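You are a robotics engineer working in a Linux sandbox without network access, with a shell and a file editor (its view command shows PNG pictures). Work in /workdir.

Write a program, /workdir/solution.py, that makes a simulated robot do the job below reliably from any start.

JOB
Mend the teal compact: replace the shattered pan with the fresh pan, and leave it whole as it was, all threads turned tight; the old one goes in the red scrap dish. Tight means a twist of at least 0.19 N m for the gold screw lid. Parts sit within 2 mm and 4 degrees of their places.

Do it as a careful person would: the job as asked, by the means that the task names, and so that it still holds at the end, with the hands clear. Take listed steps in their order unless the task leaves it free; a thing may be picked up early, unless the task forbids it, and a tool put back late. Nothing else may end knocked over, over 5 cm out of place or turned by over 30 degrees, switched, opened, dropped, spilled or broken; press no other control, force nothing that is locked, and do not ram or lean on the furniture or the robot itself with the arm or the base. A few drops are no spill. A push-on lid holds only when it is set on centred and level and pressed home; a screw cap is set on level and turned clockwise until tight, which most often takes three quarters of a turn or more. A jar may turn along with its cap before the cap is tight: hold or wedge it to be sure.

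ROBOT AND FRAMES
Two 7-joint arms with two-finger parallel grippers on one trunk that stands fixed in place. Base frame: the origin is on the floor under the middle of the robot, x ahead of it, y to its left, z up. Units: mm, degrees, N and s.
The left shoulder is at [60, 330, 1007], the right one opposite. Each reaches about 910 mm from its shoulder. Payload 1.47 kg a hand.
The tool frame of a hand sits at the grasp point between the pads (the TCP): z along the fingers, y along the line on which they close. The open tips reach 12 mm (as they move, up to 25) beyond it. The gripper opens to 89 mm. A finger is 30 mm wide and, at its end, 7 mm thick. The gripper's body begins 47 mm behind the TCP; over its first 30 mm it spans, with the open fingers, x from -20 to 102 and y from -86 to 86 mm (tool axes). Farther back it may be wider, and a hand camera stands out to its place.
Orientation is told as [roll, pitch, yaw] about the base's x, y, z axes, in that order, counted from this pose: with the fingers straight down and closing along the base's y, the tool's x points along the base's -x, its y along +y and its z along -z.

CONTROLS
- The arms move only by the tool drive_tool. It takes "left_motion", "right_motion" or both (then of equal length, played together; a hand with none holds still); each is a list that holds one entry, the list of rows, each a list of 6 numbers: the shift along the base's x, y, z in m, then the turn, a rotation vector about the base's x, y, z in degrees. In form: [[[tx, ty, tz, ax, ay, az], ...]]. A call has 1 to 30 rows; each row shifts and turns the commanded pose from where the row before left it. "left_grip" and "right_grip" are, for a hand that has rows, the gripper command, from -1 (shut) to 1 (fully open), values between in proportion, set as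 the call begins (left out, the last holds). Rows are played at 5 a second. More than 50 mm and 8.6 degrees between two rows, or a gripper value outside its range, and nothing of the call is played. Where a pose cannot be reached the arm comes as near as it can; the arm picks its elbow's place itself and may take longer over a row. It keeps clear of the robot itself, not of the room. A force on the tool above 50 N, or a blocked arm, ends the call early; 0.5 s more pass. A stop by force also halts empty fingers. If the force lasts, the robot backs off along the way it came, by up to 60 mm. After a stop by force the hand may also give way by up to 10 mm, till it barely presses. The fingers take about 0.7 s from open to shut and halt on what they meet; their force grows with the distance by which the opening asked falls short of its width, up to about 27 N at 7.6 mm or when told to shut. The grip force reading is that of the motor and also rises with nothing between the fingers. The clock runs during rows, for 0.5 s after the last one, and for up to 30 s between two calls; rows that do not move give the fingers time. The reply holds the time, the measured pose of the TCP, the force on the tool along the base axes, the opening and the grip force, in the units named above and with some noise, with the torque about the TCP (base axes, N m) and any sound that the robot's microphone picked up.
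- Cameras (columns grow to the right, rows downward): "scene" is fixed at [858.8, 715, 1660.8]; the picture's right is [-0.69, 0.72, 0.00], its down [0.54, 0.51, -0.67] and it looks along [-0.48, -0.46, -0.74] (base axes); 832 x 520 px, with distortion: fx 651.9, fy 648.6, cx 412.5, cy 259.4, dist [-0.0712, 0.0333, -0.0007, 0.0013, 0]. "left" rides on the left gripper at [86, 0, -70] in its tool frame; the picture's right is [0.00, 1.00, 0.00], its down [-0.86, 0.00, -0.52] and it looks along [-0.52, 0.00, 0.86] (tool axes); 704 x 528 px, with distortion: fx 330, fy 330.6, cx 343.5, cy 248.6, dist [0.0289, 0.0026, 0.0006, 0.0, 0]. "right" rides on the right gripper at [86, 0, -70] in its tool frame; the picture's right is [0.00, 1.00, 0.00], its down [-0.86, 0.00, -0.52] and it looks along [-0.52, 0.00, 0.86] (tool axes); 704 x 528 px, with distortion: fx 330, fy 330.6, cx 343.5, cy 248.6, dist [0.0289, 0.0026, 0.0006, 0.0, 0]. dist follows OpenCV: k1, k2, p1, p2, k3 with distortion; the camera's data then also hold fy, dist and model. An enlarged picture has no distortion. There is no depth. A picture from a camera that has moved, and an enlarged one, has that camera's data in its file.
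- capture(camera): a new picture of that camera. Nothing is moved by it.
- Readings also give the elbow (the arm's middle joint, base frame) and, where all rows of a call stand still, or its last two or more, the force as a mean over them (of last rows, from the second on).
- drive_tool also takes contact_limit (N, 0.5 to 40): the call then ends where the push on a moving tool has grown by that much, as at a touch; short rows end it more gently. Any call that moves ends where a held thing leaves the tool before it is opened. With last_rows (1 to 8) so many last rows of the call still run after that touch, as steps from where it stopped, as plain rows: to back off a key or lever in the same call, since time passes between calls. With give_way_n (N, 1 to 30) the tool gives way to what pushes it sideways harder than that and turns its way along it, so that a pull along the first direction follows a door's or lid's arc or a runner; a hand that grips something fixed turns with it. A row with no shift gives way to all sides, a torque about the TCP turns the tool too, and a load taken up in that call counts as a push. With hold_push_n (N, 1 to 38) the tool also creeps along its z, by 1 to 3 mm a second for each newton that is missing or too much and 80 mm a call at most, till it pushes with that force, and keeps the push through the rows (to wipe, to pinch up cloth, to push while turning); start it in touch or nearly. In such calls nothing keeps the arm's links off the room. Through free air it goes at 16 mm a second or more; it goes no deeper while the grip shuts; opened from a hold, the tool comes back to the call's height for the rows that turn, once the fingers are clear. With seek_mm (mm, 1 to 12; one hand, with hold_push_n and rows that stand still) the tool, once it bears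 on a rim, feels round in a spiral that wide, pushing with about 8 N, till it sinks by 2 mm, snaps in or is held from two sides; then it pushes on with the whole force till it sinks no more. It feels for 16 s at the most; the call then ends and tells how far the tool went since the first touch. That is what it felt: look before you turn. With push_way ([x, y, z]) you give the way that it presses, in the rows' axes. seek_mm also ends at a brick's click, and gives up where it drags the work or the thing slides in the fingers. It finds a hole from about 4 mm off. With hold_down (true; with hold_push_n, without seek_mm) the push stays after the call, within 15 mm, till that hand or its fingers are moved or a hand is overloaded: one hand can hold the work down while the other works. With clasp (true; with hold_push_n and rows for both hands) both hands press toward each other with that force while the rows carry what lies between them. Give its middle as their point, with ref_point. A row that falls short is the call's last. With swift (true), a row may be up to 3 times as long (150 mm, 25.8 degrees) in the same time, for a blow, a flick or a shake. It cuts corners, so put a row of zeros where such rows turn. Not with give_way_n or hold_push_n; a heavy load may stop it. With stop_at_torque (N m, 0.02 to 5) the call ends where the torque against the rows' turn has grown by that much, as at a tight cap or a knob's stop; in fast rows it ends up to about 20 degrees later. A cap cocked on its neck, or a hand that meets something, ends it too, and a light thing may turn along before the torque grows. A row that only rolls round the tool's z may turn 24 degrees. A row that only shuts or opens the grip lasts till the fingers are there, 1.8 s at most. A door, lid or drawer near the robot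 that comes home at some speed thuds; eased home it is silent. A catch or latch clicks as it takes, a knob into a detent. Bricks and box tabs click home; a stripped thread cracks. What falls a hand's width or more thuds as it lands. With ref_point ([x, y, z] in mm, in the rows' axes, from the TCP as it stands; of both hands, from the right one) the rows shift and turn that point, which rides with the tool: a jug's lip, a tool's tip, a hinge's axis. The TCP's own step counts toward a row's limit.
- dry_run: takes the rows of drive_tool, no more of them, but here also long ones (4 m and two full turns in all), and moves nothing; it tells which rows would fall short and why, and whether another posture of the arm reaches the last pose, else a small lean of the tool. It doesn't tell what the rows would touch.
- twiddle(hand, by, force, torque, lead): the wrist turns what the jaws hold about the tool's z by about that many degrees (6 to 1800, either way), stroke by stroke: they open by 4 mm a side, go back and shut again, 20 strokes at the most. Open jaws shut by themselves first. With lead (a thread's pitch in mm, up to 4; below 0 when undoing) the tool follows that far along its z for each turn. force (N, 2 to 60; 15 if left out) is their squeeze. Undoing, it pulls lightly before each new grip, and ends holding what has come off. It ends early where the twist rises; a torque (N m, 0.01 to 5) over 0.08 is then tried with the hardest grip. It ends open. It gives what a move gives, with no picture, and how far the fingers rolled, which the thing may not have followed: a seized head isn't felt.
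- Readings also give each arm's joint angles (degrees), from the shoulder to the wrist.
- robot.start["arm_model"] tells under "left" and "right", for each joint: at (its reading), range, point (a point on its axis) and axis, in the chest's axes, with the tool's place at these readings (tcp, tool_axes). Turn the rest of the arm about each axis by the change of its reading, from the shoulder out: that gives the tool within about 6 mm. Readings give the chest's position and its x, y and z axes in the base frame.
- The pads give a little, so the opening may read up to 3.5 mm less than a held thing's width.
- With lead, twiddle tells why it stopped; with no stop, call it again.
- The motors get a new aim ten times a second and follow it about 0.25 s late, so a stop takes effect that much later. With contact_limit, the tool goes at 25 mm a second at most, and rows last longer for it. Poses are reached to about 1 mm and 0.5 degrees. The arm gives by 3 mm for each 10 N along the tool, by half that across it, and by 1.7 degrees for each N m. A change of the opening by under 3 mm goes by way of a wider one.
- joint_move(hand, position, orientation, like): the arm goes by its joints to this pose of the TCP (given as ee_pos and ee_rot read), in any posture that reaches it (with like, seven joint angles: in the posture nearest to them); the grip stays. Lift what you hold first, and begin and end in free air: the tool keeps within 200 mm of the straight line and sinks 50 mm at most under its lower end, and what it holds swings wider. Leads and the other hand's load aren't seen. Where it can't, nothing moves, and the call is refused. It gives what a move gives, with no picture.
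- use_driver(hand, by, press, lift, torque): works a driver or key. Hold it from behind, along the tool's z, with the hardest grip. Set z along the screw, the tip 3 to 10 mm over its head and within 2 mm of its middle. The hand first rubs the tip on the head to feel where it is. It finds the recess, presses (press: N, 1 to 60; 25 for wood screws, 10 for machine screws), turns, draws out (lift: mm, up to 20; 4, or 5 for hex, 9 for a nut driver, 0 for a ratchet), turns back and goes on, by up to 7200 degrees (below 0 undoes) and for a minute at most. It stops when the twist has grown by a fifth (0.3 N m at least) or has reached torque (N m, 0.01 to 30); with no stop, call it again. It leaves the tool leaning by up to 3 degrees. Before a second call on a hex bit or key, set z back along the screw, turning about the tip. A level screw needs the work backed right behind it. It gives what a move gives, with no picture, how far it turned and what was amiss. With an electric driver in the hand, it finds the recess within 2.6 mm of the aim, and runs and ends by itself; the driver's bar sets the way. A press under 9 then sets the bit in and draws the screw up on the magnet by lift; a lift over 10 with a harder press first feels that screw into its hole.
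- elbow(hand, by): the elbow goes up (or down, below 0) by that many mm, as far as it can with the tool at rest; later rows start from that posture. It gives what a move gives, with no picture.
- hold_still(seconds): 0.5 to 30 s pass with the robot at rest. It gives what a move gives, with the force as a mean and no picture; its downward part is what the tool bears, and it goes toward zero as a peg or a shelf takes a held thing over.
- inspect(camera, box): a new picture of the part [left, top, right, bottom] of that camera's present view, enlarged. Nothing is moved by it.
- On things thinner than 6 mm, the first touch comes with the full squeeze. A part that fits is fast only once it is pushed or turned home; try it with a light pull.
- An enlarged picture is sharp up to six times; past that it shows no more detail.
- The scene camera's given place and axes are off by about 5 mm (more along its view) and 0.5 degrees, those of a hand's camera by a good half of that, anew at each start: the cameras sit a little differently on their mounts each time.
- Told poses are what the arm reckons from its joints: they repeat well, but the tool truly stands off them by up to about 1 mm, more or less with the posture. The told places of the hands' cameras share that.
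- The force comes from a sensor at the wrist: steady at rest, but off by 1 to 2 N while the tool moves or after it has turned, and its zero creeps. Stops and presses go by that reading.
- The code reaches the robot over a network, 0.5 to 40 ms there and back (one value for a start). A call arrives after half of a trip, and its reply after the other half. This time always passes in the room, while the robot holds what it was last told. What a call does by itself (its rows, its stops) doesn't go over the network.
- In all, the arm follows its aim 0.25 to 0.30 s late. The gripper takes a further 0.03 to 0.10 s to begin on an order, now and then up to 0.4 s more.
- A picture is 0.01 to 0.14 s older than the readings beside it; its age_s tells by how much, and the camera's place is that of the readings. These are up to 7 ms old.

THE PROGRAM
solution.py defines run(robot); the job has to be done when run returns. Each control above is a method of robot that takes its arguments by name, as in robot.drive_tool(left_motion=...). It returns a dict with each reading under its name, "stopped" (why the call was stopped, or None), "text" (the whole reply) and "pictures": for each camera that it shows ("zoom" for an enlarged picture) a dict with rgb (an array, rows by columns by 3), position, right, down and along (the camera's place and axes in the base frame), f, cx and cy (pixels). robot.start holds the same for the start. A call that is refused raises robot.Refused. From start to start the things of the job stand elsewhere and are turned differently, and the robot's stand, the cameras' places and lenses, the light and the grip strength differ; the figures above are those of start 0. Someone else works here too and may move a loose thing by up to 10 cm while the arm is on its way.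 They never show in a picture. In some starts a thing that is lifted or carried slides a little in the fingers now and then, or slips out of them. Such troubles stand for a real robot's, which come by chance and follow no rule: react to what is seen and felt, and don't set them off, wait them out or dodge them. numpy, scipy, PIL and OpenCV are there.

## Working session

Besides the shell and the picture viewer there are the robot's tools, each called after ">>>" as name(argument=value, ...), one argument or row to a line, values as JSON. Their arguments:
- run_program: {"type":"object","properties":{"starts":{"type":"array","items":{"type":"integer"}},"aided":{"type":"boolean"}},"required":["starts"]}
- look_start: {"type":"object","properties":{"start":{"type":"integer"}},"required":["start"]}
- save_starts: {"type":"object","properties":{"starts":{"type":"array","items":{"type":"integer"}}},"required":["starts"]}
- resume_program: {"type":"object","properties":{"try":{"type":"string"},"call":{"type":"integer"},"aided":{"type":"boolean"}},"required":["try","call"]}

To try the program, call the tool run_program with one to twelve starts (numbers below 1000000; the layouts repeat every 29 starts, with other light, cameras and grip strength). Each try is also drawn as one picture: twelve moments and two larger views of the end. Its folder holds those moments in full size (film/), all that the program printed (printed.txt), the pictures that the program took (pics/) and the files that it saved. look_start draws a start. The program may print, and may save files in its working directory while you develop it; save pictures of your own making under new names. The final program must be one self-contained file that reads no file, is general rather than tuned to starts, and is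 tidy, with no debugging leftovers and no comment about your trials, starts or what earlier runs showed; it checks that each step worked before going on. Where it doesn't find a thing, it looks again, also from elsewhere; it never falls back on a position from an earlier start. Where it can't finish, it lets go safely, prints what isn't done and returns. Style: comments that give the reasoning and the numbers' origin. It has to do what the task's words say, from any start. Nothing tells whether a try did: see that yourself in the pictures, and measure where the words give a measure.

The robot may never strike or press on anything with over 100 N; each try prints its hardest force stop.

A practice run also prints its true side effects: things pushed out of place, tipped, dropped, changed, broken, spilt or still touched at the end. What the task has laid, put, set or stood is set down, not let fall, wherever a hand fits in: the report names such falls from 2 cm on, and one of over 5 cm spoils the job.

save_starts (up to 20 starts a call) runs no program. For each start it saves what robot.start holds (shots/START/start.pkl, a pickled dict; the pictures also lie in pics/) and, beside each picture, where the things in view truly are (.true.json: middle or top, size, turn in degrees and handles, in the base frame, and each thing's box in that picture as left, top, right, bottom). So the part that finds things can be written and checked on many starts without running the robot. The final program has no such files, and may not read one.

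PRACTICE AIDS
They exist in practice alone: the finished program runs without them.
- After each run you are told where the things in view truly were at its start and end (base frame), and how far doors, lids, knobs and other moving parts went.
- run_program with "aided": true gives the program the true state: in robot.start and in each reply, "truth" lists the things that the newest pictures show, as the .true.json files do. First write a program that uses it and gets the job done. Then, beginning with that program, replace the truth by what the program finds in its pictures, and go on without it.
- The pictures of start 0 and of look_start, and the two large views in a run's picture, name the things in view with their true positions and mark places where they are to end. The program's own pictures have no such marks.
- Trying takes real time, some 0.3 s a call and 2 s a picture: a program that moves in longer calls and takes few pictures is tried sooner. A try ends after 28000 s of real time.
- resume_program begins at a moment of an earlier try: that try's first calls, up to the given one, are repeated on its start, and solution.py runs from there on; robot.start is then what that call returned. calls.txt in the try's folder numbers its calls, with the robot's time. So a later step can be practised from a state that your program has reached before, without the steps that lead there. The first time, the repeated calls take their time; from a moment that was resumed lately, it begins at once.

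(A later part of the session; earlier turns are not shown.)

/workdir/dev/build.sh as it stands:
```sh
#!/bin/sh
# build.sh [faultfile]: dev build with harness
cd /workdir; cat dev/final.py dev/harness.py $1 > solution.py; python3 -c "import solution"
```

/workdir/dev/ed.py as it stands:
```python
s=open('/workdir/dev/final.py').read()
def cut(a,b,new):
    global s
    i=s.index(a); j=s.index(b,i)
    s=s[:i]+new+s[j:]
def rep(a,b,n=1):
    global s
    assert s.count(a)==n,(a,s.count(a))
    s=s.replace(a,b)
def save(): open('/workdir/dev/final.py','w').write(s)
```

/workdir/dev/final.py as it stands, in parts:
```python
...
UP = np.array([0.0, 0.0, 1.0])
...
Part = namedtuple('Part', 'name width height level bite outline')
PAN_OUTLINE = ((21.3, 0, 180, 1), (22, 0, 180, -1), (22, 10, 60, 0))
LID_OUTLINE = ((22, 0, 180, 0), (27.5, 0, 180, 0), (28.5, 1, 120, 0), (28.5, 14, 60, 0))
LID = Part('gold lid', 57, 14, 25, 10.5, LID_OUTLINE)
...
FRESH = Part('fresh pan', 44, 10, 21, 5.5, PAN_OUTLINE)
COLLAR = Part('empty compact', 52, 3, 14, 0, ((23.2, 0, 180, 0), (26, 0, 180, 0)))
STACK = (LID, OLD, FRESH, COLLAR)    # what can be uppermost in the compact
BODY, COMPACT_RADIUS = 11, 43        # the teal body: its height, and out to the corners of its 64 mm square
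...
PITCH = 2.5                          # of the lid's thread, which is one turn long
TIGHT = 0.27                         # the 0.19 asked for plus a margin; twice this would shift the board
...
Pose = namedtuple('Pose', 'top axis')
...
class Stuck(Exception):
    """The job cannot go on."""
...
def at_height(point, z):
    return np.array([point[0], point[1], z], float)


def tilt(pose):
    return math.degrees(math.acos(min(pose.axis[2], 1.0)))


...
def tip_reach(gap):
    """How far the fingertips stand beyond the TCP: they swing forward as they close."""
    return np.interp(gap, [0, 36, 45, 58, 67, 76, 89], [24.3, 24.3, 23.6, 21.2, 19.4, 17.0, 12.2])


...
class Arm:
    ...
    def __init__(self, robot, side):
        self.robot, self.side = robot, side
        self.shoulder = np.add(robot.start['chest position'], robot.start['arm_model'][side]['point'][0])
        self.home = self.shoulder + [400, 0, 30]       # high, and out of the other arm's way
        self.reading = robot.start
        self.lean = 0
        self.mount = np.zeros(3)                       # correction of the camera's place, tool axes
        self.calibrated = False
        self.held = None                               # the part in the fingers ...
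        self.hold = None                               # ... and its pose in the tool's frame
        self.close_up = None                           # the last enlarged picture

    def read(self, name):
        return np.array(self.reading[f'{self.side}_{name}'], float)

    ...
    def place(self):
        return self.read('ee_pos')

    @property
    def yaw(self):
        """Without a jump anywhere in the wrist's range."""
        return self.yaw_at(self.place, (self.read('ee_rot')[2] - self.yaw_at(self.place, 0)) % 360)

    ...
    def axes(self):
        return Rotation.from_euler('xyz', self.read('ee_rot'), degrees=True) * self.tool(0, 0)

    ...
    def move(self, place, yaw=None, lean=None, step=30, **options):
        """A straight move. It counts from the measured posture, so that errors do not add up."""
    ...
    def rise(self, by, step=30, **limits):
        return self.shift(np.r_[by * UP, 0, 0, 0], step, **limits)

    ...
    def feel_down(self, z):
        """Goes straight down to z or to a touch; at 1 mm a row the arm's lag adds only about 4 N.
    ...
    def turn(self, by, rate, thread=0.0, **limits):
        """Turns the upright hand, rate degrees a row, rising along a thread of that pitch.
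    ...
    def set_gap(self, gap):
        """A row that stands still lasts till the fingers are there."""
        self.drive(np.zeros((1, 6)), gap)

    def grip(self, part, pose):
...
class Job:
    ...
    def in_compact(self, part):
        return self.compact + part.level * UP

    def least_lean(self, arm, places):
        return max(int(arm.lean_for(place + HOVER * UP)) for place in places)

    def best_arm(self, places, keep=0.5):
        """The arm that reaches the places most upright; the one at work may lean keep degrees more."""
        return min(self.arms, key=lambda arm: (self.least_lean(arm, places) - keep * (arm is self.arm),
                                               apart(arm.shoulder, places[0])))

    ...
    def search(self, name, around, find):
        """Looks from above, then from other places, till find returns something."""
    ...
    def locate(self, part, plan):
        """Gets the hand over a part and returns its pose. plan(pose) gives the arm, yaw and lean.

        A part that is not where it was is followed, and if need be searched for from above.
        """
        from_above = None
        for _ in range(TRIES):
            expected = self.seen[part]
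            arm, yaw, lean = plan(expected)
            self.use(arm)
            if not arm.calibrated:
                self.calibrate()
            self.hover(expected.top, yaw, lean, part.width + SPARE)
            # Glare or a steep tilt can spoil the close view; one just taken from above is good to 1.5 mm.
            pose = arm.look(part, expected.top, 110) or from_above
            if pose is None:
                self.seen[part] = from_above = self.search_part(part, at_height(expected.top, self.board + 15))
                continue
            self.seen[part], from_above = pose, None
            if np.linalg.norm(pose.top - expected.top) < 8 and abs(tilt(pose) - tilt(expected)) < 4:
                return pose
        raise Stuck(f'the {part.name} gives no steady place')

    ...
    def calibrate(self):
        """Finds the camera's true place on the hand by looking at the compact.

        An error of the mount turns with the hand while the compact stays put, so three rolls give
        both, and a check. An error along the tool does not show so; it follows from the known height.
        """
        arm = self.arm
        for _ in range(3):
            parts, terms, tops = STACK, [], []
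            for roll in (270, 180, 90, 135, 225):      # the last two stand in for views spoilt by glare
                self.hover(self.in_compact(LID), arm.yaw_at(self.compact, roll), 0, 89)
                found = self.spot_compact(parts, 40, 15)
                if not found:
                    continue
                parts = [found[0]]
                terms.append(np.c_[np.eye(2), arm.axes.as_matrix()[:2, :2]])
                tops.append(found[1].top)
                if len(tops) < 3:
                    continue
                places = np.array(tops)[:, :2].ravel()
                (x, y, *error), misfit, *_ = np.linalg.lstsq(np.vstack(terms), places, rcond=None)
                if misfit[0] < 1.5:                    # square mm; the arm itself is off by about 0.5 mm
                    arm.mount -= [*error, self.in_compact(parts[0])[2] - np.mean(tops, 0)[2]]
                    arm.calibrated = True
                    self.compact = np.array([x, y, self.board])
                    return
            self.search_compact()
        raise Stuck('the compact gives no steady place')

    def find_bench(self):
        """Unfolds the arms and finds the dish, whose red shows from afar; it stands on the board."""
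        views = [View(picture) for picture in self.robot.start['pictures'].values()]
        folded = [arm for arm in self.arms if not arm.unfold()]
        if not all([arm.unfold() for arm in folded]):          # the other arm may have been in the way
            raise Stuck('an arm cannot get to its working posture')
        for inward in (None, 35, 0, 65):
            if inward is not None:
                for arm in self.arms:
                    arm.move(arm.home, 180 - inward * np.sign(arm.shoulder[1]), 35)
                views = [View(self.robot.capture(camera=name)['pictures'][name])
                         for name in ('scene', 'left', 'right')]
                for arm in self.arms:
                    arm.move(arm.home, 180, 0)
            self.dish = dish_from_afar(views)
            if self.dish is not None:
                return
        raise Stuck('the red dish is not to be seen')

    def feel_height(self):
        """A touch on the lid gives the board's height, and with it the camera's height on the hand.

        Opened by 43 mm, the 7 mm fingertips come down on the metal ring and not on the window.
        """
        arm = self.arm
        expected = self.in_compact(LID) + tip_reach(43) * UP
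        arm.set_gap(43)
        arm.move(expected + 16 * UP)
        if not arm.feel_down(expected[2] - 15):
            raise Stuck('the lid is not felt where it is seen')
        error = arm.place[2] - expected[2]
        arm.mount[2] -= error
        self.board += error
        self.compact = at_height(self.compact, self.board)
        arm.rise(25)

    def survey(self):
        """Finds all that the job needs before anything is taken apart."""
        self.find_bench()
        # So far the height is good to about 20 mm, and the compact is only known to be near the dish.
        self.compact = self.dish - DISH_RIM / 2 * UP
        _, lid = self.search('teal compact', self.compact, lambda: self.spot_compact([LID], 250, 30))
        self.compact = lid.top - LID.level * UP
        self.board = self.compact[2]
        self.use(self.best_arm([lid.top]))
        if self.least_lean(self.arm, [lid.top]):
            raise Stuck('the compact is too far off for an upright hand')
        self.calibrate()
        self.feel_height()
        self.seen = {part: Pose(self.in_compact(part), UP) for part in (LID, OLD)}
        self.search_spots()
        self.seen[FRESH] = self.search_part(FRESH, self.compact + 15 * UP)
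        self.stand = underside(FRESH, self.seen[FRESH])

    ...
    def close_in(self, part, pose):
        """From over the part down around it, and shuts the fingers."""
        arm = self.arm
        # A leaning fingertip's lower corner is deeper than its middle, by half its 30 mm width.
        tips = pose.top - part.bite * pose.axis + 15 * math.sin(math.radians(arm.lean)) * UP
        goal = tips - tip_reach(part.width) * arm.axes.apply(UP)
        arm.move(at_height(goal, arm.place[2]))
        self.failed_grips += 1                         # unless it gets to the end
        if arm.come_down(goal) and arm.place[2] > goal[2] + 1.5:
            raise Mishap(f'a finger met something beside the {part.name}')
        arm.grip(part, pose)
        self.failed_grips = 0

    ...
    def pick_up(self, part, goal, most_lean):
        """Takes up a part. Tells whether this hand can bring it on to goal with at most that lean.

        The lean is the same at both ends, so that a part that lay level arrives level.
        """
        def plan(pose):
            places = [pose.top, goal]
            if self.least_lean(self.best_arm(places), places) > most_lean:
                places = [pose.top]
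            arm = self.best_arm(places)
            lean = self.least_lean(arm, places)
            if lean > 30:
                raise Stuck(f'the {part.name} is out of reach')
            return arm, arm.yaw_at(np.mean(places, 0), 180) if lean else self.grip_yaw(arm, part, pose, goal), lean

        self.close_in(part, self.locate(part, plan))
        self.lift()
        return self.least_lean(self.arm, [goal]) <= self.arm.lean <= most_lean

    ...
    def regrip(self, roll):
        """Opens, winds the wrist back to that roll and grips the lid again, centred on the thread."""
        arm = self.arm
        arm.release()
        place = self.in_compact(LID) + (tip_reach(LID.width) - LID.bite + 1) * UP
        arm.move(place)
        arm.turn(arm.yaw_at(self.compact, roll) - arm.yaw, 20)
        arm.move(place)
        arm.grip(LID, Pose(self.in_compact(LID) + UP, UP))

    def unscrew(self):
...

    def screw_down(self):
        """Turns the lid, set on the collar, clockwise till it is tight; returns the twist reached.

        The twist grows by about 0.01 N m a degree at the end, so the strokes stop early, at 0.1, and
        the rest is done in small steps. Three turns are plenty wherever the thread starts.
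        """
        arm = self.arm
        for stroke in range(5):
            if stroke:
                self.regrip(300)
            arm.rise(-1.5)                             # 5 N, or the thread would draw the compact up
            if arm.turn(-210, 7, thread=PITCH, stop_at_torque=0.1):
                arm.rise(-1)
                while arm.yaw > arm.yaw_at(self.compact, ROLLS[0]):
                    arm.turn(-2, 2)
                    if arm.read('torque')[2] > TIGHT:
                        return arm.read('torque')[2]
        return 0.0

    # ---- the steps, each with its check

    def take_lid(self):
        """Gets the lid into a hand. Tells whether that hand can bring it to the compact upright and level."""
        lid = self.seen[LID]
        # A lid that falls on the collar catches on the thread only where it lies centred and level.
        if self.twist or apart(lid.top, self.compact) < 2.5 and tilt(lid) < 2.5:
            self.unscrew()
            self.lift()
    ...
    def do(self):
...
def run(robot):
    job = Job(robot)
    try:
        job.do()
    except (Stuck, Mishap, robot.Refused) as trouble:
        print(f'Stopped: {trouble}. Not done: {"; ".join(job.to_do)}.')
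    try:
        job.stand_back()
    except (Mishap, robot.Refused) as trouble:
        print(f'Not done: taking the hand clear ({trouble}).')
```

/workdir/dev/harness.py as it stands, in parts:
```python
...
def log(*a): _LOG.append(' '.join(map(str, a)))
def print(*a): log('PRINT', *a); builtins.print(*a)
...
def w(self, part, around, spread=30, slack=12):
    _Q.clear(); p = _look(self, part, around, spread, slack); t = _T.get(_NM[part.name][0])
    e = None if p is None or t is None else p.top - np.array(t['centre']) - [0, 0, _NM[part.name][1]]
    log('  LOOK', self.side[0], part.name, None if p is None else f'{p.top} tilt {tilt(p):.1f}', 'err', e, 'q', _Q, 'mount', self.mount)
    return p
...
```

```bash
cd /workdir; cp dev/final.py solution.py; grep -E "feel_height|LOOK|grip/set_gap|close_in/come_down|PRINT|feel_down" runs/038_start47213/log.txt | sed -e 's/stopped in row.*/STOP/' -e 's/close_compact\///' -e 's/take_lid\///' -e 's/ q \[[^]]*\]//' -e 's/ F \[[^]]*\] T [-0-9.]*//' | cut -c1-190 | head -64; echo; grep -E "LOOK|PRINT" runs/038_start71777/log.txt | cut -c1-150 | head -40
```

```text
  LOOK r gold lid None err None mount [0. 0. 0.]
  LOOK r gold lid [676.6 -48.1 785.8] tilt 2.2 err [-1.4  1.9 -7.2] mount [0. 0. 0.]
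  LOOK r gold lid [677.9 -54.4 786.9] tilt 0.6 err [-0.1 -4.4 -6.1] mount [0. 0. 0.]
  LOOK r gold lid [674.2 -49.2 787. ] tilt 0.3 err [-3.8  0.8 -6. ] mount [0. 0. 0.]
  LOOK r gold lid [679.6 -45.2 787. ] tilt 0.2 err [ 1.6  4.8 -6. ] mount [0. 0. 0.]
20 r survey/feel_height/set_gap 36.5 [677.4, -49.1, 827.6] [0.0, -0.2, 114.8] gap 43.0  
21 r survey/feel_height 37.3 [679.0, -49.5, 825.7] [0.1, -0.3, 114.8] gap 43.0  
22 r feel_height/feel_down/rise 39.9 [679.4, -49.3, 818.1] [0.0, 0.2, 114.8] gap 43.0  STOP
23 r feel_height/feel_down/rise 41.1 [679.3, -49.3, 818.1] [0.0, 0.2, 114.8] gap 43.0  STOP
24 r survey/feel_height/rise 42.7 [678.9, -49.3, 842.2] [0.0, 0.2, 114.8] gap 43.0  
  LOOK r fresh pan [678.6  64.6 786.1] tilt 0.3 err [ 0.6 -0.4  1.1] mount [ 3.8  2.6 -7.4]
  LOOK r gold lid [678.8 -49.8 794.4] tilt 0.3 err [0.8 0.2 1.4] mount [ 3.8  2.6 -7.4]
35 r unscrew/close_in/come_down 54.4 [678.7, -49.3, 809.9] [-0.1, 0.1, 94.6] gap 70.7  
36 r unscrew/close_in/come_down 55.4 [678.8, -49.1, 805.6] [-0.1, 0.1, 94.6] gap 70.7  
37 r close_in/grip/set_gap 57.2 [679.3, -49.9, 806.3] [0.1, -0.2, 94.6] gap 56.3 ['shatt [679.0, -50.0, 784.0] y-91.0 t0'] 
44 r regrip/grip/set_gap 70.0 [678.7, -49.0, 806.0] [0.1, 0.1, 94.4] gap 56.3  
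  LOOK r gold lid [600.2  -1.  809. ] tilt 0.5 err [ 1.2 -0.   1. ] mount [ 3.8  2.6 -7.4]
57 r set_down/feel_down/rise 84.2 [601.6, -2.7, 793.5] [0.2, -0.4, -45.6] gap 56.3 ['screw [600.0, -2.0, 775.0] y-15.0 t0'] STOP
58 r set_down/feel_down/rise 85.4 [601.5, -2.7, 793.4] [0.1, -0.4, -45.6] gap 56.3  STOP
  LOOK r gold lid [600.9  -1.7 783. ] tilt 0.5 err [0.9 0.3 1. ] mount [ 3.8  2.6 -7.4]
  LOOK r shattered pan [678.5 -49.6 791.3] tilt 0.3 err [0.5 0.4 2.3] mount [ 3.8  2.6 -7.4]
71 r pick_up/close_in/come_down 99.8 [678.0, -49.5, 814.7] [-0.1, 0.1, 99.5] gap 57.7  
72 r pick_up/close_in/come_down 100.8 [679.1, -49.0, 809.6] [0.6, -0.1, 99.5] gap 57.7  
73 r close_in/grip/set_gap 102.3 [679.3, -49.3, 809.9] [0.5, -0.1, 99.5] gap 43.8 ['shatt [678.0, -49.0, 784.0] y-90.0 t0'] 
  LOOK r shattered pan [ 669.5 -174.7  804.9] tilt 0.7 err [0.5 0.3 1.9] mount [ 3.8  2.6 -7.4]
82 r set_down/feel_down/rise 110.8 [666.7, -174.7, 802.8] [0.0, 0.0, 99.3] gap 43.8 ['shatt [666.0, -175.0, 777.0] y-91.0 t0'] STOP
83 r set_down/feel_down/rise 112.2 [666.7, -174.7, 802.8] [0.0, 0.0, 99.3] gap 43.8  STOP
  LOOK r shattered pan [ 666.5 -174.9  783.9] tilt 0.4 err [0.5 0.1 1.9] mount [ 3.8  2.6 -7.4]
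  LOOK l gold lid None err None mount [0. 0. 0.]
  LOOK l shattered pan None err None mount [0. 0. 0.]
  LOOK l fresh pan None err None mount [0. 0. 0.]
  LOOK l empty compact [675.3 -52.3 777. ] tilt 0.3 err [-2.7 -2.3 -5. ] mount [0. 0. 0.]
  LOOK l empty compact [676.6 -45.8 777. ] tilt 0.4 err [-1.4  4.2 -5. ] mount [0. 0. 0.]
  LOOK l empty compact [683.4 -46.7 777.2] tilt 0.3 err [ 5.4  3.3 -4.8] mount [0. 0. 0.]
  LOOK l fresh pan [679.7  65.2 787.7] tilt 0.6 err [1.7 0.2 2.7] mount [ 4.4  1.9 -6.3]
112 l pick_up/close_in/come_down 142.9 [678.6, 65.7, 811.5] [0.3, 3.1, 152.5] gap 58.1  
113 l pick_up/close_in/come_down 143.9 [678.7, 65.4, 807.1] [0.3, 3.1, 152.5] gap 58.1  
114 l close_in/grip/set_gap 145.1 [678.7, 65.0, 810.2] [0.0, 3.0, 152.6] gap 0.0 ['fresh [675.0, 60.0, 780.0] y-90.0 t0'] 
115 l close_in/grip/set_gap 146.5 [678.4, 65.3, 807.3] [0.1, 3.1, 152.6] gap 58.1 ['fresh [674.0, 59.0, 780.0] y-86.0 t0'] 
PRINT While trying to set the fresh pan into the compact: the fingers did not close on the fresh pan (opening 0 mm).
  LOOK l fresh pan [675.5  58.6 787.7] tilt 0.6 err [ 1.5 -0.4  2.7] mount [ 4.4  1.9 -6.3]
  LOOK l fresh pan [675.7  58.8 787.6] tilt 0.6 err [ 1.7 -0.2  2.6] mount [ 4.4  1.9 -6.3]
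124 l pick_up/close_in/come_down 152.8 [674.7, 59.4, 811.4] [0.1, 3.1, 152.1] gap 58.1  
125 l pick_up/close_in/come_down 153.8 [674.7, 58.8, 806.4] [-0.2, 2.7, 152.0] gap 58.1  
126 l close_in/grip/set_gap 155.4 [675.2, 58.8, 809.9] [-0.3, 3.2, 152.1] gap 0.0 ['fresh [668.0, 45.0, 780.0] y-91.0 t2'] 
127 l close_in/grip/set_gap 157.2 [675.0, 58.8, 810.2] [-0.3, 2.9, 152.1] gap 58.1 ['fresh [669.0, 43.0, 778.0] y-86.0 t14'] 
PRINT While trying to set the fresh pan into the compact: the fingers did not close on the fresh pan (opening 0 mm).
  LOOK l fresh pan [670.5  42.1 785.3] tilt 14.4 err [ 1.5 -0.9  2.3] mount [ 4.4  1.9 -6.3]
  LOOK l fresh pan [670.7  42.1 785.3] tilt 14.5 err [ 1.7 -0.9  2.3] mount [ 4.4  1.9 -6.3]
  LOOK r fresh pan [670.8  42.8 786.4] tilt 14.3 err [ 1.8 -0.2  3.4] mount [ 3.8  2.6 -7.4]
141 r pick_up/close_in/come_down 171.7 [671.0, 43.7, 811.0] [-0.1, 1.0, -152.1] gap 57.7  
142 r pick_up/close_in/come_down 172.9 [670.4, 43.7, 804.4] [0.4, 1.0, -152.1] gap 57.7  
143 r close_in/grip/set_gap 174.1 [670.6, 46.9, 811.0] [0.1, 1.5, -152.0] gap 0.0 ['fresh [678.0, 31.0, 776.0] y-85.0 t10'] 
144 r close_in/grip/set_gap 175.7 [670.6, 46.8, 810.9] [0.0, 1.5, -152.0] gap 58.1 ['fresh [678.0, 31.0, 777.0] y-85.0 t10'] 
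PRINT While trying to set the fresh pan into the compact: the fingers did not close on the fresh pan (opening 0 mm).
  LOOK r fresh pan [679.3  31.3 783.8] tilt 9.7 err [1.3 0.3 1.8] mount [ 3.8  2.6 -7.4]
  LOOK r fresh pan [679.   31.  783.4] tilt 9.6 err [ 1.  -0.   1.4] mount [ 3.8  2.6 -7.4]
  LOOK r fresh pan [679.   31.  783.4] tilt 9.6 err [ 1.  -0.   1.4] mount [ 3.8  2.6 -7.4]
156 r pick_up/close_in/come_down 184.3 [679.3, 31.1, 807.3] [-0.4, 1.0, -152.5] gap 58.1  
157 r pick_up/close_in/come_down 185.3 [677.9, 31.4, 801.3] [0.1, 1.0, -152.5] gap 58.1  
158 r close_in/grip/set_gap 186.7 [679.4, 31.8, 804.2] [0.1, 1.0, -152.5] gap 0.0 ['fresh [684.0, 24.0, 773.0] y-89.0 t0'] 
159 r close_in/grip/set_gap 188.1 [677.7, 31.7, 801.5] [0.2, 0.8, -152.6] gap 58.1  
PRINT While trying to set the fresh pan into the compact: the fingers did not close on the fresh pan (opening 0 mm).
  LOOK r fresh pan [685.   23.9 780.2] tilt 0.4 err [ 1.  -0.1  2.2] mount [ 3.8  2.6 -7.4]

  LOOK r gold lid [629.9 -44.6 796.4] tilt 0.4 err [1.9 5.4 3.4] q [0.91] mount [0. 0. 0.]
  LOOK r gold lid [623.8 -50.4 796.2] tilt 0.4 err [-4.2 -0.4  3.2] q [0.83] mount [0. 0. 0.]
  LOOK r gold lid [628.1 -44.9 796.1] tilt 0.3 err [0.1 5.1 3.1] q [0.9] mount [0. 0. 0.]
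  LOOK r gold lid [633.5 -50.1 796. ] tilt 0.6 err [ 5.5 -0.1  3. ] q [0.9] mount [0. 0. 0.]
  LOOK r fresh pan [628.9  65.8 784.7] tilt 0.8 err [ 0.9  0.8 -0.3] q [0.9, 0.94] mount [-2.   4.6  4.2]
  LOOK r gold lid [628.6 -50.  792. ] tilt 0.5 err [ 0.6  0.  -1. ] q [0.8] mount [-2.   4.6  4.2]
  LOOK r gold lid [542.2 -81.2 806.5] tilt 0.6 err [ 0.2  0.8 -0.5] q [0.87] mount [-2.   4.6  4.2]
  LOOK r gold lid [542.5 -81.4 781.4] tilt 0.5 err [ 0.5  0.6 -0.6] q [0.88] mount [-2.   4.6  4.2]
  LOOK r shattered pan [629.1 -49.1 789.1] tilt 0.7 err [0.1 0.9 0.1] q [0.85] mount [-2.   4.6  4.2]
PRINT While trying to put the shattered pan in the red dish: the shattered pan left the fingers.
  LOOK r shattered pan [ 617.4 -174.9  781.9] tilt 0.7 err [ 0.4  0.1 -0.1] q [0.89] mount [-2.   4.6  4.2]
  LOOK r fresh pan [629.4  65.3 784.8] tilt 0.8 err [ 1.4  0.3 -0.2] q [0.89] mount [-2.   4.6  4.2]
  LOOK r empty compact [628.7 -49.7 780.5] tilt 1.1 err [-0.3  0.3 -1.5] q [0.75] mount [-2.   4.6  4.2]
  LOOK r fresh pan [628.5 -50.  802.6] tilt 2.0 err [ 0.5  1.  -0.4] q [0.75] mount [-2.   4.6  4.2]
  LOOK r fresh pan [628.4 -50.  789.2] tilt 0.6 err [0.4 0.  0.2] q [0.91] mount [-2.   4.6  4.2]
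  LOOK r gold lid [551.  -24.7 781.5] tilt 0.5 err [-0.   1.3 -0.5] q [0.79] mount [-2.   4.6  4.2]
  LOOK r gold lid [550.9 -24.9 781.3] tilt 0.5 err [-0.1  1.1 -0.7] q [0.89] mount [-2.   4.6  4.2]
  LOOK r fresh pan [628.2 -50.1 788.7] tilt 1.3 err [ 0.2 -0.1 -0.3] q [0.88] mount [-2.   4.6  4.2]
  LOOK r gold lid [629.7 -48.8 807.5] tilt 0.5 err [0.7 1.2 0.5] q [0.83] mount [-2.   4.6  4.2]
  LOOK r gold lid [628.5 -49.5 792.6] tilt 0.3 err [ 0.5  0.5 -0.4] q [0.87] mount [-2.   4.6  4.2]
  LOOK r shattered pan [ 616.6 -174.9  781.6] tilt 0.8 err [-0.4  0.1 -0.4] q [0.97] mount [-2.   4.6  4.2]
```

```bash
cd /workdir; cat > dev/t15.py <<'EOF'
import glob,re,sys,numpy as np,collections
np.set_printoptions(suppress=True, precision=2)
rel=collections.defaultdict(list); touch=[]
for f in sorted(glob.glob('runs/0[2-9][0-9]_start*/log.txt')):
    if int(f[5:8])<int(sys.argv[1]): continue
    d=collections.defaultdict(list); felt=set()
    for l in open(f):
        m=re.match(r'\s+LOOK (\w) (\w+ \w+) \[([^\]]*)\] tilt ([\d.]+) err \[([^\]]*)\] q \[([^\]]*)\] mount \[([^\]]*)\]',l)
        if m and float(m[4])<2.5:
            e=np.array(m[5].split(),float); mt=np.array(m[7].split(),float)
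            if np.abs(e).max()<6 and np.abs(mt).sum()>0: d[m[1],m[2]].append(e[2])
    for s in 'lr':
        if d[s,'gold lid']:
            for p in ('fresh pan','shattered pan','empty compact'):
                if d[s,p]: rel[p].append(np.mean(d[s,p])-np.mean(d[s,'gold lid']))
            rel['lid abs'].append(np.mean(d[s,'gold lid']))
        if d[s,'empty compact'] and d[s,'fresh pan']: rel['fresh-collar'].append(np.mean(d[s,'fresh pan'])-np.mean(d[s,'empty compact']))
for k,v in rel.items(): print(k,len(v),'mean %.2f sd %.2f min %.2f max %.2f'%(np.mean(v),np.std(v),min(v),max(v)))
EOF
python3 dev/t15.py 20; echo; awk '$2=="r"||$2=="l"{print $3}' runs/038_start71777/log.txt | sort | uniq -c | sort -rn | head -5; grep -E "feel_down" runs/038_start71777/log.txt | sed -e 's/stopped in row \([0-9]*\).*/STOP \1/' | cut -c1-150 | head -24
```

```text
fresh pan 60 mean 0.50 sd 0.37 min -0.55 max 1.37
shattered pan 58 mean 0.80 sd 0.39 min 0.17 max 1.90
empty compact 34 mean -0.40 sd 0.31 min -1.04 max 0.37
lid abs 60 mean -0.22 sd 0.45 min -1.13 max 1.18
fresh-collar 37 mean 1.01 sd 0.28 min 0.08 max 1.85

     96 close_compact/screw_down/turn
     11 gold
      6 set_down/feel_down/rise
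      6 pick_up/close_in/come_down
      5 fresh
17 r feel_height/feel_down/rise 31.6 [629.0, -50.3, 815.7] [-0.1, 0.1, 116.7] F [0.1, -0.2, 0.6] T 0.0 gap 43.2  STOP 23
18 r feel_height/feel_down/rise 32.8 [629.0, -50.3, 815.7] [-0.1, 0.1, 116.7] F [-0.2, -0.1, 0.3] T 0.0 gap 43.2  STOP 3
52 r set_down/feel_down/rise 74.4 [542.6, -82.0, 792.9] [0.2, -0.1, -43.8] F [0.2, -0.1, 0.4] T 0.0 gap 56.5 ['screw [542.0, -82.0, 775.0] y-12.0 t0']
53 r set_down/feel_down/rise 75.6 [542.1, -82.3, 792.9] [0.2, -0.1, -43.8] F [-0.4, 0.0, 0.5] T 0.0 gap 56.5  STOP 3
94 r set_down/feel_down/rise 115.9 [628.3, -50.1, 808.5] [0.4, 0.1, 110.0] F [0.3, 0.2, -0.5] T 0.0 gap 44.0 ['fresh [628.0, -50.0, 786.0] y-91.0 t1',
95 r set_down/feel_down/rise 117.5 [628.3, -50.2, 807.3] [0.4, 0.1, 110.0] F [0.0, -0.1, 0.5] T 0.0 gap 44.0 ['fresh [628.0, -50.0, 784.0] y-91.0 t1']
120 r set_down/feel_down/rise 142.8 [628.0, -49.9, 806.1] [0.1, 0.2, -33.9] F [0.4, 0.4, -0.6] T -0.01 gap 56.8 ['fresh [627.0, -51.0, 784.0] y-91.0 t
121 r set_down/feel_down/rise 144.1 [628.0, -49.9, 806.0] [0.2, 0.2, -33.9] F [0.2, 0.3, 0.3] T -0.01 gap 56.8  STOP 4
```

```bash
cd /workdir; awk '$1>=119 && $1<=235 && ($2=="r"||$2=="l")' runs/038_start71777/log.txt | sed -e 's/stopped in row \([0-9]*\).*/STOP \1/' -e 's/close_compact\///' -e "s/'fresh[^']*'//" | cut -c1-190 | awk 'NR<=12 || (NR%8==0) || NR>92'
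```

```text
119 r set_down/come_down 141.2 [627.3, -50.3, 808.7] [0.1, 0.2, -33.9] F [-0.2, -0.2, -0.2] T -0.01 gap 56.8 ['screw [627.0, -51.0, 791.0] y146.0 t1'] 
120 r set_down/feel_down/rise 142.8 [628.0, -49.9, 806.1] [0.1, 0.2, -33.9] F [0.4, 0.4, -0.6] T -0.01 gap 56.8 [, 'screw [628.0, -51.0, 788.0] y146.0 t0', 'shatt [617.0, -176.0, 777.0] y-87
121 r set_down/feel_down/rise 144.1 [628.0, -49.9, 806.0] [0.2, 0.2, -33.9] F [0.2, 0.3, 0.3] T -0.01 gap 56.8  STOP 4
122 r screw_down/rise 144.9 [628.0, -49.9, 806.0] [0.2, 0.1, -33.9] F [-1.0, -0.5, 2.1] T -0.01 gap 56.8  
123 r screw_down/turn 148.9 [628.1, -49.8, 805.3] [0.1, 0.3, -105.7] F [0.6, 0.8, 1.0] T 0.03 gap 56.8 [] STOP 12
124 r screw_down/rise 149.7 [628.1, -49.8, 805.3] [0.1, 0.4, -105.7] F [-0.1, 0.2, 2.4] T 0.04 gap 56.8 ['screw [628.0, -50.0, 788.0] y74.0 t0', 'teal [628.0, -50.0, 775.0] y-90.0 t0'] 
125 r screw_down/turn 150.5 [628.2, -49.8, 805.2] [0.1, 0.4, -107.4] F [0.0, -0.2, 2.8] T 0.09 gap 56.8  
126 r screw_down/turn 151.3 [628.2, -49.8, 805.2] [0.1, 0.4, -109.5] F [-0.3, 0.0, 2.7] T 0.08 gap 56.8  
127 r screw_down/turn 152.1 [628.2, -49.8, 805.2] [0.1, 0.4, -111.2] F [-0.3, 0.2, 2.7] T 0.09 gap 56.8 [] 
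128 r screw_down/turn 152.8 [628.3, -49.8, 805.2] [0.1, 0.4, -113.3] F [-0.6, -0.2, 3.1] T 0.08 gap 56.8  
129 r screw_down/turn 153.6 [628.3, -49.8, 805.1] [0.1, 0.4, -115.4] F [-0.2, 0.2, 2.7] T 0.09 gap 56.8  
130 r screw_down/turn 154.4 [628.4, -49.8, 805.1] [0.1, 0.4, -117.5] F [-0.3, 0.1, 3.5] T 0.09 gap 56.8  
134 r screw_down/turn 157.4 [628.5, -49.7, 805.0] [0.1, 0.4, -125.5] F [-0.2, 0.3, 2.5] T 0.11 gap 56.8  
142 r screw_down/turn 163.6 [628.6, -49.8, 804.8] [0.0, 0.4, -141.3] F [-0.3, 0.1, 3.1] T 0.11 gap 56.8  
150 r screw_down/turn 169.8 [628.8, -49.9, 804.6] [0.0, 0.4, -157.4] F [0.6, 0.1, 0.1] T 0.11 gap 56.8  
158 r screw_down/turn 176.0 [628.8, -50.1, 804.4] [0.0, 0.4, -173.5] F [0.1, 0.2, -0.1] T 0.11 gap 56.8  
166 r screw_down/turn 182.2 [628.8, -50.2, 804.2] [-0.1, 0.3, 170.5] F [0.3, 0.5, -0.1] T 0.11 gap 56.8  
174 r screw_down/turn 188.3 [628.7, -50.2, 804.1] [0.0, 0.4, 154.6] F [1.2, -0.8, 0.0] T 0.1 gap 56.8  
182 r screw_down/turn 194.5 [628.4, -50.3, 804.1] [0.0, 0.4, 138.5] F [0.5, 0.2, -0.1] T 0.1 gap 56.8  
190 r screw_down/turn 200.7 [628.3, -50.3, 803.9] [-0.1, 0.5, 122.4] F [1.4, -1.4, -0.3] T 0.09 gap 56.8  
198 r screw_down/turn 206.9 [628.2, -50.4, 803.7] [-0.1, 0.5, 106.4] F [0.7, -0.3, -0.2] T 0.09 gap 56.8  
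206 r screw_down/turn 213.2 [628.1, -50.4, 803.8] [-0.1, 0.5, 90.4] F [1.9, -1.1, -1.9] T 0.08 gap 56.8  
211 r screw_down/turn 217.1 [628.3, -50.4, 804.0] [0.2, 0.5, 80.5] F [-0.7, -0.8, -0.8] T 0.07 gap 56.8  
212 r regrip/release/set_gap 218.0 [628.5, -50.1, 804.5] [0.2, 0.5, 80.5] F [0.3, 0.4, 0.3] T 0.03 gap 70.8 [, 'teal [628.0, -50.0, 775.0] y-91.0 t0'] 
213 r screw_down/regrip 218.8 [628.9, -50.0, 803.0] [0.0, -0.3, 80.5] F [0.5, 0.2, -0.1] T 0.04 gap 70.8  
214 r screw_down/regrip/turn 222.1 [628.1, -49.9, 803.7] [0.0, -0.2, -33.9] F [0.0, 0.4, 0.0] T 0.0 gap 70.8  
215 r screw_down/regrip 222.9 [628.0, -49.8, 803.8] [0.0, -0.3, -33.9] F [0.3, 0.2, -0.1] T 0.0 gap 70.8  
216 r regrip/grip/set_gap 224.6 [628.1, -49.6, 804.0] [0.1, -0.3, -33.9] F [-0.1, -0.1, 2.5] T 0.0 gap 56.8 [] 
217 r screw_down/rise 225.4 [628.1, -49.6, 804.0] [0.1, -0.3, -33.9] F [-1.2, -0.7, 4.1] T 0.0 gap 56.8  
218 r screw_down/turn 230.7 [628.3, -49.8, 803.1] [-0.1, 0.1, -122.8] F [0.3, 0.4, 1.0] T 0.0 gap 56.8 [, 'screw [628.0, -50.0, 786.0] y172.0 t0'] STOP 14
219 r screw_down/rise 231.4 [628.3, -49.8, 803.1] [-0.1, 0.1, -122.8] F [-0.1, -0.1, 2.4] T 0.02 gap 56.8  
220 r screw_down/turn 232.2 [628.5, -49.8, 803.1] [-0.1, 0.1, -124.7] F [0.5, 0.1, 2.5] T 0.14 gap 56.8  
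221 r screw_down/turn 233.0 [628.4, -49.6, 803.1] [-0.1, 0.1, -126.7] F [0.2, 0.0, 2.0] T 0.15 gap 56.8  
222 r screw_down/turn 233.8 [628.4, -49.7, 803.0] [-0.1, 0.1, -128.8] F [0.1, -0.1, 2.9] T 0.18 gap 56.8  
223 r screw_down/turn 234.5 [628.3, -49.7, 803.0] [0.0, 0.1, -130.5] F [0.1, -0.6, 2.9] T 0.21 gap 56.8  
224 r screw_down/turn 235.3 [628.3, -49.7, 803.0] [-0.1, 0.1, -132.6] F [0.4, -0.4, 2.8] T 0.24 gap 56.8  
225 r screw_down/turn 236.1 [628.3, -49.7, 803.0] [-0.1, 0.1, -134.5] F [0.4, -0.1, 2.6] T 0.27 gap 56.8  
226 r screw_down/turn 236.8 [628.3, -49.8, 803.0] [-0.1, 0.1, -136.4] F [0.4, 0.1, 2.8] T 0.3 gap 56.8  
227 r let_go/release/set_gap 237.8 [628.2, -50.0, 801.9] [-0.1, 0.1, -136.9] F [0.6, 0.1, 0.2] T 0.07 gap 70.8  
228 r let_go/rise 238.6 [628.1, -49.8, 826.4] [-0.1, 0.0, -136.9] F [0.1, 0.3, 0.0] T 0.07 gap 70.8  
229 r locate/hover/rise 239.4 [628.4, -50.1, 836.5] [-0.1, 0.1, -136.9] F [0.2, 0.4, -0.1] T 0.07 gap 70.8  
230 r locate/hover 240.1 [628.6, -49.6, 836.7] [-0.1, 0.1, -136.9] F [0.2, 0.6, 0.0] T 0.07 gap 70.8  
233 r <module>/overlook 242.9 [546.4, -174.4, 990.2] [0.0, 12.0, 179.7] F [0.6, 0.1, 0.0] T 0.09 gap 88.8  
```

```bash
cd /workdir; cat > dev/t16.py <<'EOF'
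import glob,re,sys,numpy as np
out=[]
for f in sorted(glob.glob('runs/0[2-9][0-9]_start*/log.txt')):
    if int(f[5:8])<int(sys.argv[1]): continue
    L=[l for l in open(f) if re.match(r'\d+ [lr] ',l)]
    idx=[i for i,l in enumerate(L) if 'screw_down/turn' in l or 'tighten/turn' in l]
    if not idx or idx[-1]+1>=len(L): continue
    T=lambda l: float(re.search(r' T (-?[\d.]+)',l)[1])
    out.append((round(T(L[idx[-1]])-T(L[idx[-1]+1]),2),T(L[idx[-1]+1]),len(idx),f[5:-8]))
out.sort(); print(len(out)); print(out[:6]); print(out[-4:]); print('zero sd',np.std([o[1] for o in out]).round(3), 'most turn calls', sorted(o[2] for o in out)[-5:])
EOF
python3 dev/t16.py 20
```

```text
36
[(0.23, 0.05, 8, '020_start14'), (0.23, 0.07, 96, '038_start71777'), (0.26, 0.02, 8, '020_start15'), (0.27, 0.01, 6, '036_start32'), (0.27, 0.01, 8, '024_start26'), (0.27, 0.01, 9, '024_start3')]
[(0.31, -0.03, 7, '036_start30'), (0.31, -0.01, 9, '030_start606'), (0.32, -0.02, 8, '026_start9'), (0.35, -0.07, 9, '025_start22')]
zero sd 0.021 most turn calls [9, 9, 11, 11, 96]
```

```bash
cd /workdir/dev; python3 - <<'EOF'
from ed import *
rep("PAN_OUTLINE = ((21.3, 0, 180, 1), (22, 0, 180, -1), (22, 10, 60, 0))",
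    "PAN_OUTLINE = ((21.4, 0, 180, 1), (22.15, 0, 180, -1), (22.15, 10, 60, 0))")
rep("((23.2, 0, 180, 0), (26, 0, 180, 0))", "((23.1, 0, 180, 0), (25.9, 0, 180, 0))")
rep("""        self.calibrated = False
""","""        self.droop = 0.0                               # how much lower the hand is than it is told to be
        self.calibrated = False
""")
rep("        return self.read('ee_pos')\n", "        return self.read('ee_pos') - self.droop * UP\n")
rep("""                    arm.calibrated = True
                    self.compact = np.array([x, y, self.board])
                    return
""","""                    self.compact = np.array([x, y, self.board])
                    return self.feel_height(parts[0])
""")
src=open('final.py').read()
save()
EOF
python3 - <<'EOF'
import re
p='/workdir/dev/final.py'; s=open(p).read()
def rep(a,b):
    global s
    assert s.count(a)==1,(a,s.count(a)); s=s.replace(a,b)
a=s.index("    def feel_height(self):"); b=s.index("    def survey(self):")
s=s[:a]+s[b:]
rep("    def find_bench(self):",'''    def feel_height(self, uppermost):
        """Touches the compact, since a pan's 10 mm side leaves a grip little room for error.

        The first arm's touch gives the board's height, and with it the camera's height on the hand.
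        The second arm's tells by how much the two arms differ.
        """
        arm = self.arm
        # At 43 mm the 7 mm fingertips come down on the lid's metal ring and not on its window;
        # at 57 mm they pass pan and collar and come down on the body.
        gap, level = (43, LID.level) if uppermost is LID else (57, BODY)
        expected = self.compact + (level + tip_reach(gap)) * UP
        arm.set_gap(gap)
        arm.move(expected + 16 * UP)
        if not arm.feel_down(expected[2] - 15):
            raise Stuck('the compact is not felt where it is seen')
        error = arm.place[2] - expected[2]
        if not any(other.calibrated for other in self.arms):
            arm.mount[2] -= error
            self.board += error
            self.compact = at_height(self.compact, self.board)
        elif abs(error) < 5:                           # more than that means something lay in the way
            arm.droop = error
        arm.calibrated = True
        arm.rise(25)

    def find_bench(self):''')
rep("""        self.calibrate()
        self.feel_height()
""","""        self.calibrate()
""")
rep("""        # A leaning fingertip's lower corner is deeper than its middle, by half its 30 mm width.
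        tips = pose.top - part.bite * pose.axis + 15 * math.sin(math.radians(arm.lean)) * UP
""","""        # Of a tilted part the lower side counts. A leaning fingertip's lower corner is deeper than
        # its middle, by half its 30 mm width.
        lower = part.width / 2 * abs(arm.axes.apply([0, 1, 0]) @ pose.axis)
        tips = pose.top - part.bite * pose.axis + (15 * math.sin(math.radians(arm.lean)) - lower) * UP
""")
rep("""        The lean is the same at both ends, so that a part that lay level arrives level.
""","""        The lean is the same at both ends, so that a part that lay level arrives level. One that lies
        askew goes to the most upright hand, which is free to choose its yaw.
""")
rep("            if self.least_lean(self.best_arm(places), places) > most_lean:",
    "            if tilt(pose) > 5 or self.least_lean(self.best_arm(places), places) > most_lean:")
rep('''        """Opens, winds the wrist back to that roll and grips the lid again, centred on the thread."""
''','''        """Opens, winds the wrist back to that roll and grips the lid again, centred on the thread.

        Returns the twist read with open fingers: the sensor's zero shifts by up to 0.1 N m with the roll.
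        """
''')
rep("""        arm.grip(LID, Pose(self.in_compact(LID) + UP, UP))
""","""        zero = arm.read('torque')[2]
        arm.grip(LID, Pose(self.in_compact(LID) + UP, UP))
        return zero
""")
a=s.index("    def screw_down(self):"); b=s.index("    # ---- the steps, each with its check")
s=s[:a]+'''    def screw_down(self):
        """Turns the lid, set on the collar, clockwise till it is tight; returns the twist reached.

        The twist grows by about 0.01 N m a degree at the end, so the strokes stop early, at 0.1, and
        the rest is done in small steps. Six strokes are plenty wherever the thread starts.
        """
        arm = self.arm
        for _ in range(6):
            arm.rise(-1.5)                             # 5 N, or the thread would draw the compact up
            stiff = arm.turn(-210, 7, thread=PITCH, stop_at_torque=0.1)
            zero = self.regrip(300)
            if stiff:
                arm.rise(-0.5)
                for _ in range(15):
                    arm.turn(-2, 2)
                    twist = arm.read('torque')[2] - zero
                    if twist > TIGHT:
                        return twist
        return 0.0

'''+s[b:]
rep("""        job.do()
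""","""        job.do()
        print(f'The compact is mended; its lid was tightened with {job.twist:.2f} N m.')
""")
open(p,'w').write(s)
EOF
cd /workdir; diff dev/final_v5.py dev/final.py | grep -c '^[<>]'; awk 'length>116' dev/final.py; sed -i "s/log('  LOOK', self.side\[0\], part.name/log('  LOOK', self.side[0], part.name/" dev/harness.py; cat >> dev/harness.py <<'EOF'
_fh = Job.feel_height
def feel_height(self, up):
    _fh(self, up); log('  FELT', self.arm.side, up.name, 'board %.1f droop %.1f' % (self.board, self.arm.droop))
Job.feel_height = feel_height
EOF
sh dev/build.sh
```

```text
91
```

>>> run_program(
  starts=[47213],
  aided=true,
)

```text
start 47213: the program ran to its end; ended at 242 s after 188 calls; force stops 0; side effects: none; picture: runs/039_start47213/film.png
truly, at the start (base frame, mm): fresh pan middle [678.0, 65.0, 780.0], turned -90.0 degrees; gold screw lid middle [678.0, -50.0, 786.0], turned -90.0 degrees; shattered pan middle [678.0, -50.0, 784.0], turned -90.0 degrees; scrap dish top [666.0, -175.0, 772.0], turned -90.0 degrees; red scrap dish middle [666.0, -175.0, 776.0], turned -90.0 degrees; small work board middle [638.0, -50.0, 767.0], turned -90.0 degrees; teal compact middle [678.0, -50.0, 775.0], turned -90.0 degrees
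truly, at the end (base frame, mm): fresh pan middle [679.0, -51.0, 784.0], turned -91.0 degrees; gold screw lid middle [678.0, -50.0, 786.0], turned 165.0 degrees; shattered pan middle [665.0, -175.0, 777.0], turned -89.0 degrees; scrap dish top [666.0, -175.0, 772.0], turned -90.0 degrees; red scrap dish middle [666.0, -175.0, 776.0], turned -90.0 degrees; small work board middle [638.0, -50.0, 767.0], turned -90.0 degrees; teal compact middle [678.0, -50.0, 775.0], turned -91.0 degrees
truly, parts that move: palette lid turns from 0 (shut) to 180 (open) degrees: 180 at the start, 180 to 180 on the way, 180 at the end
The compact is mended; its lid was tightened with 0.28 N m.
```

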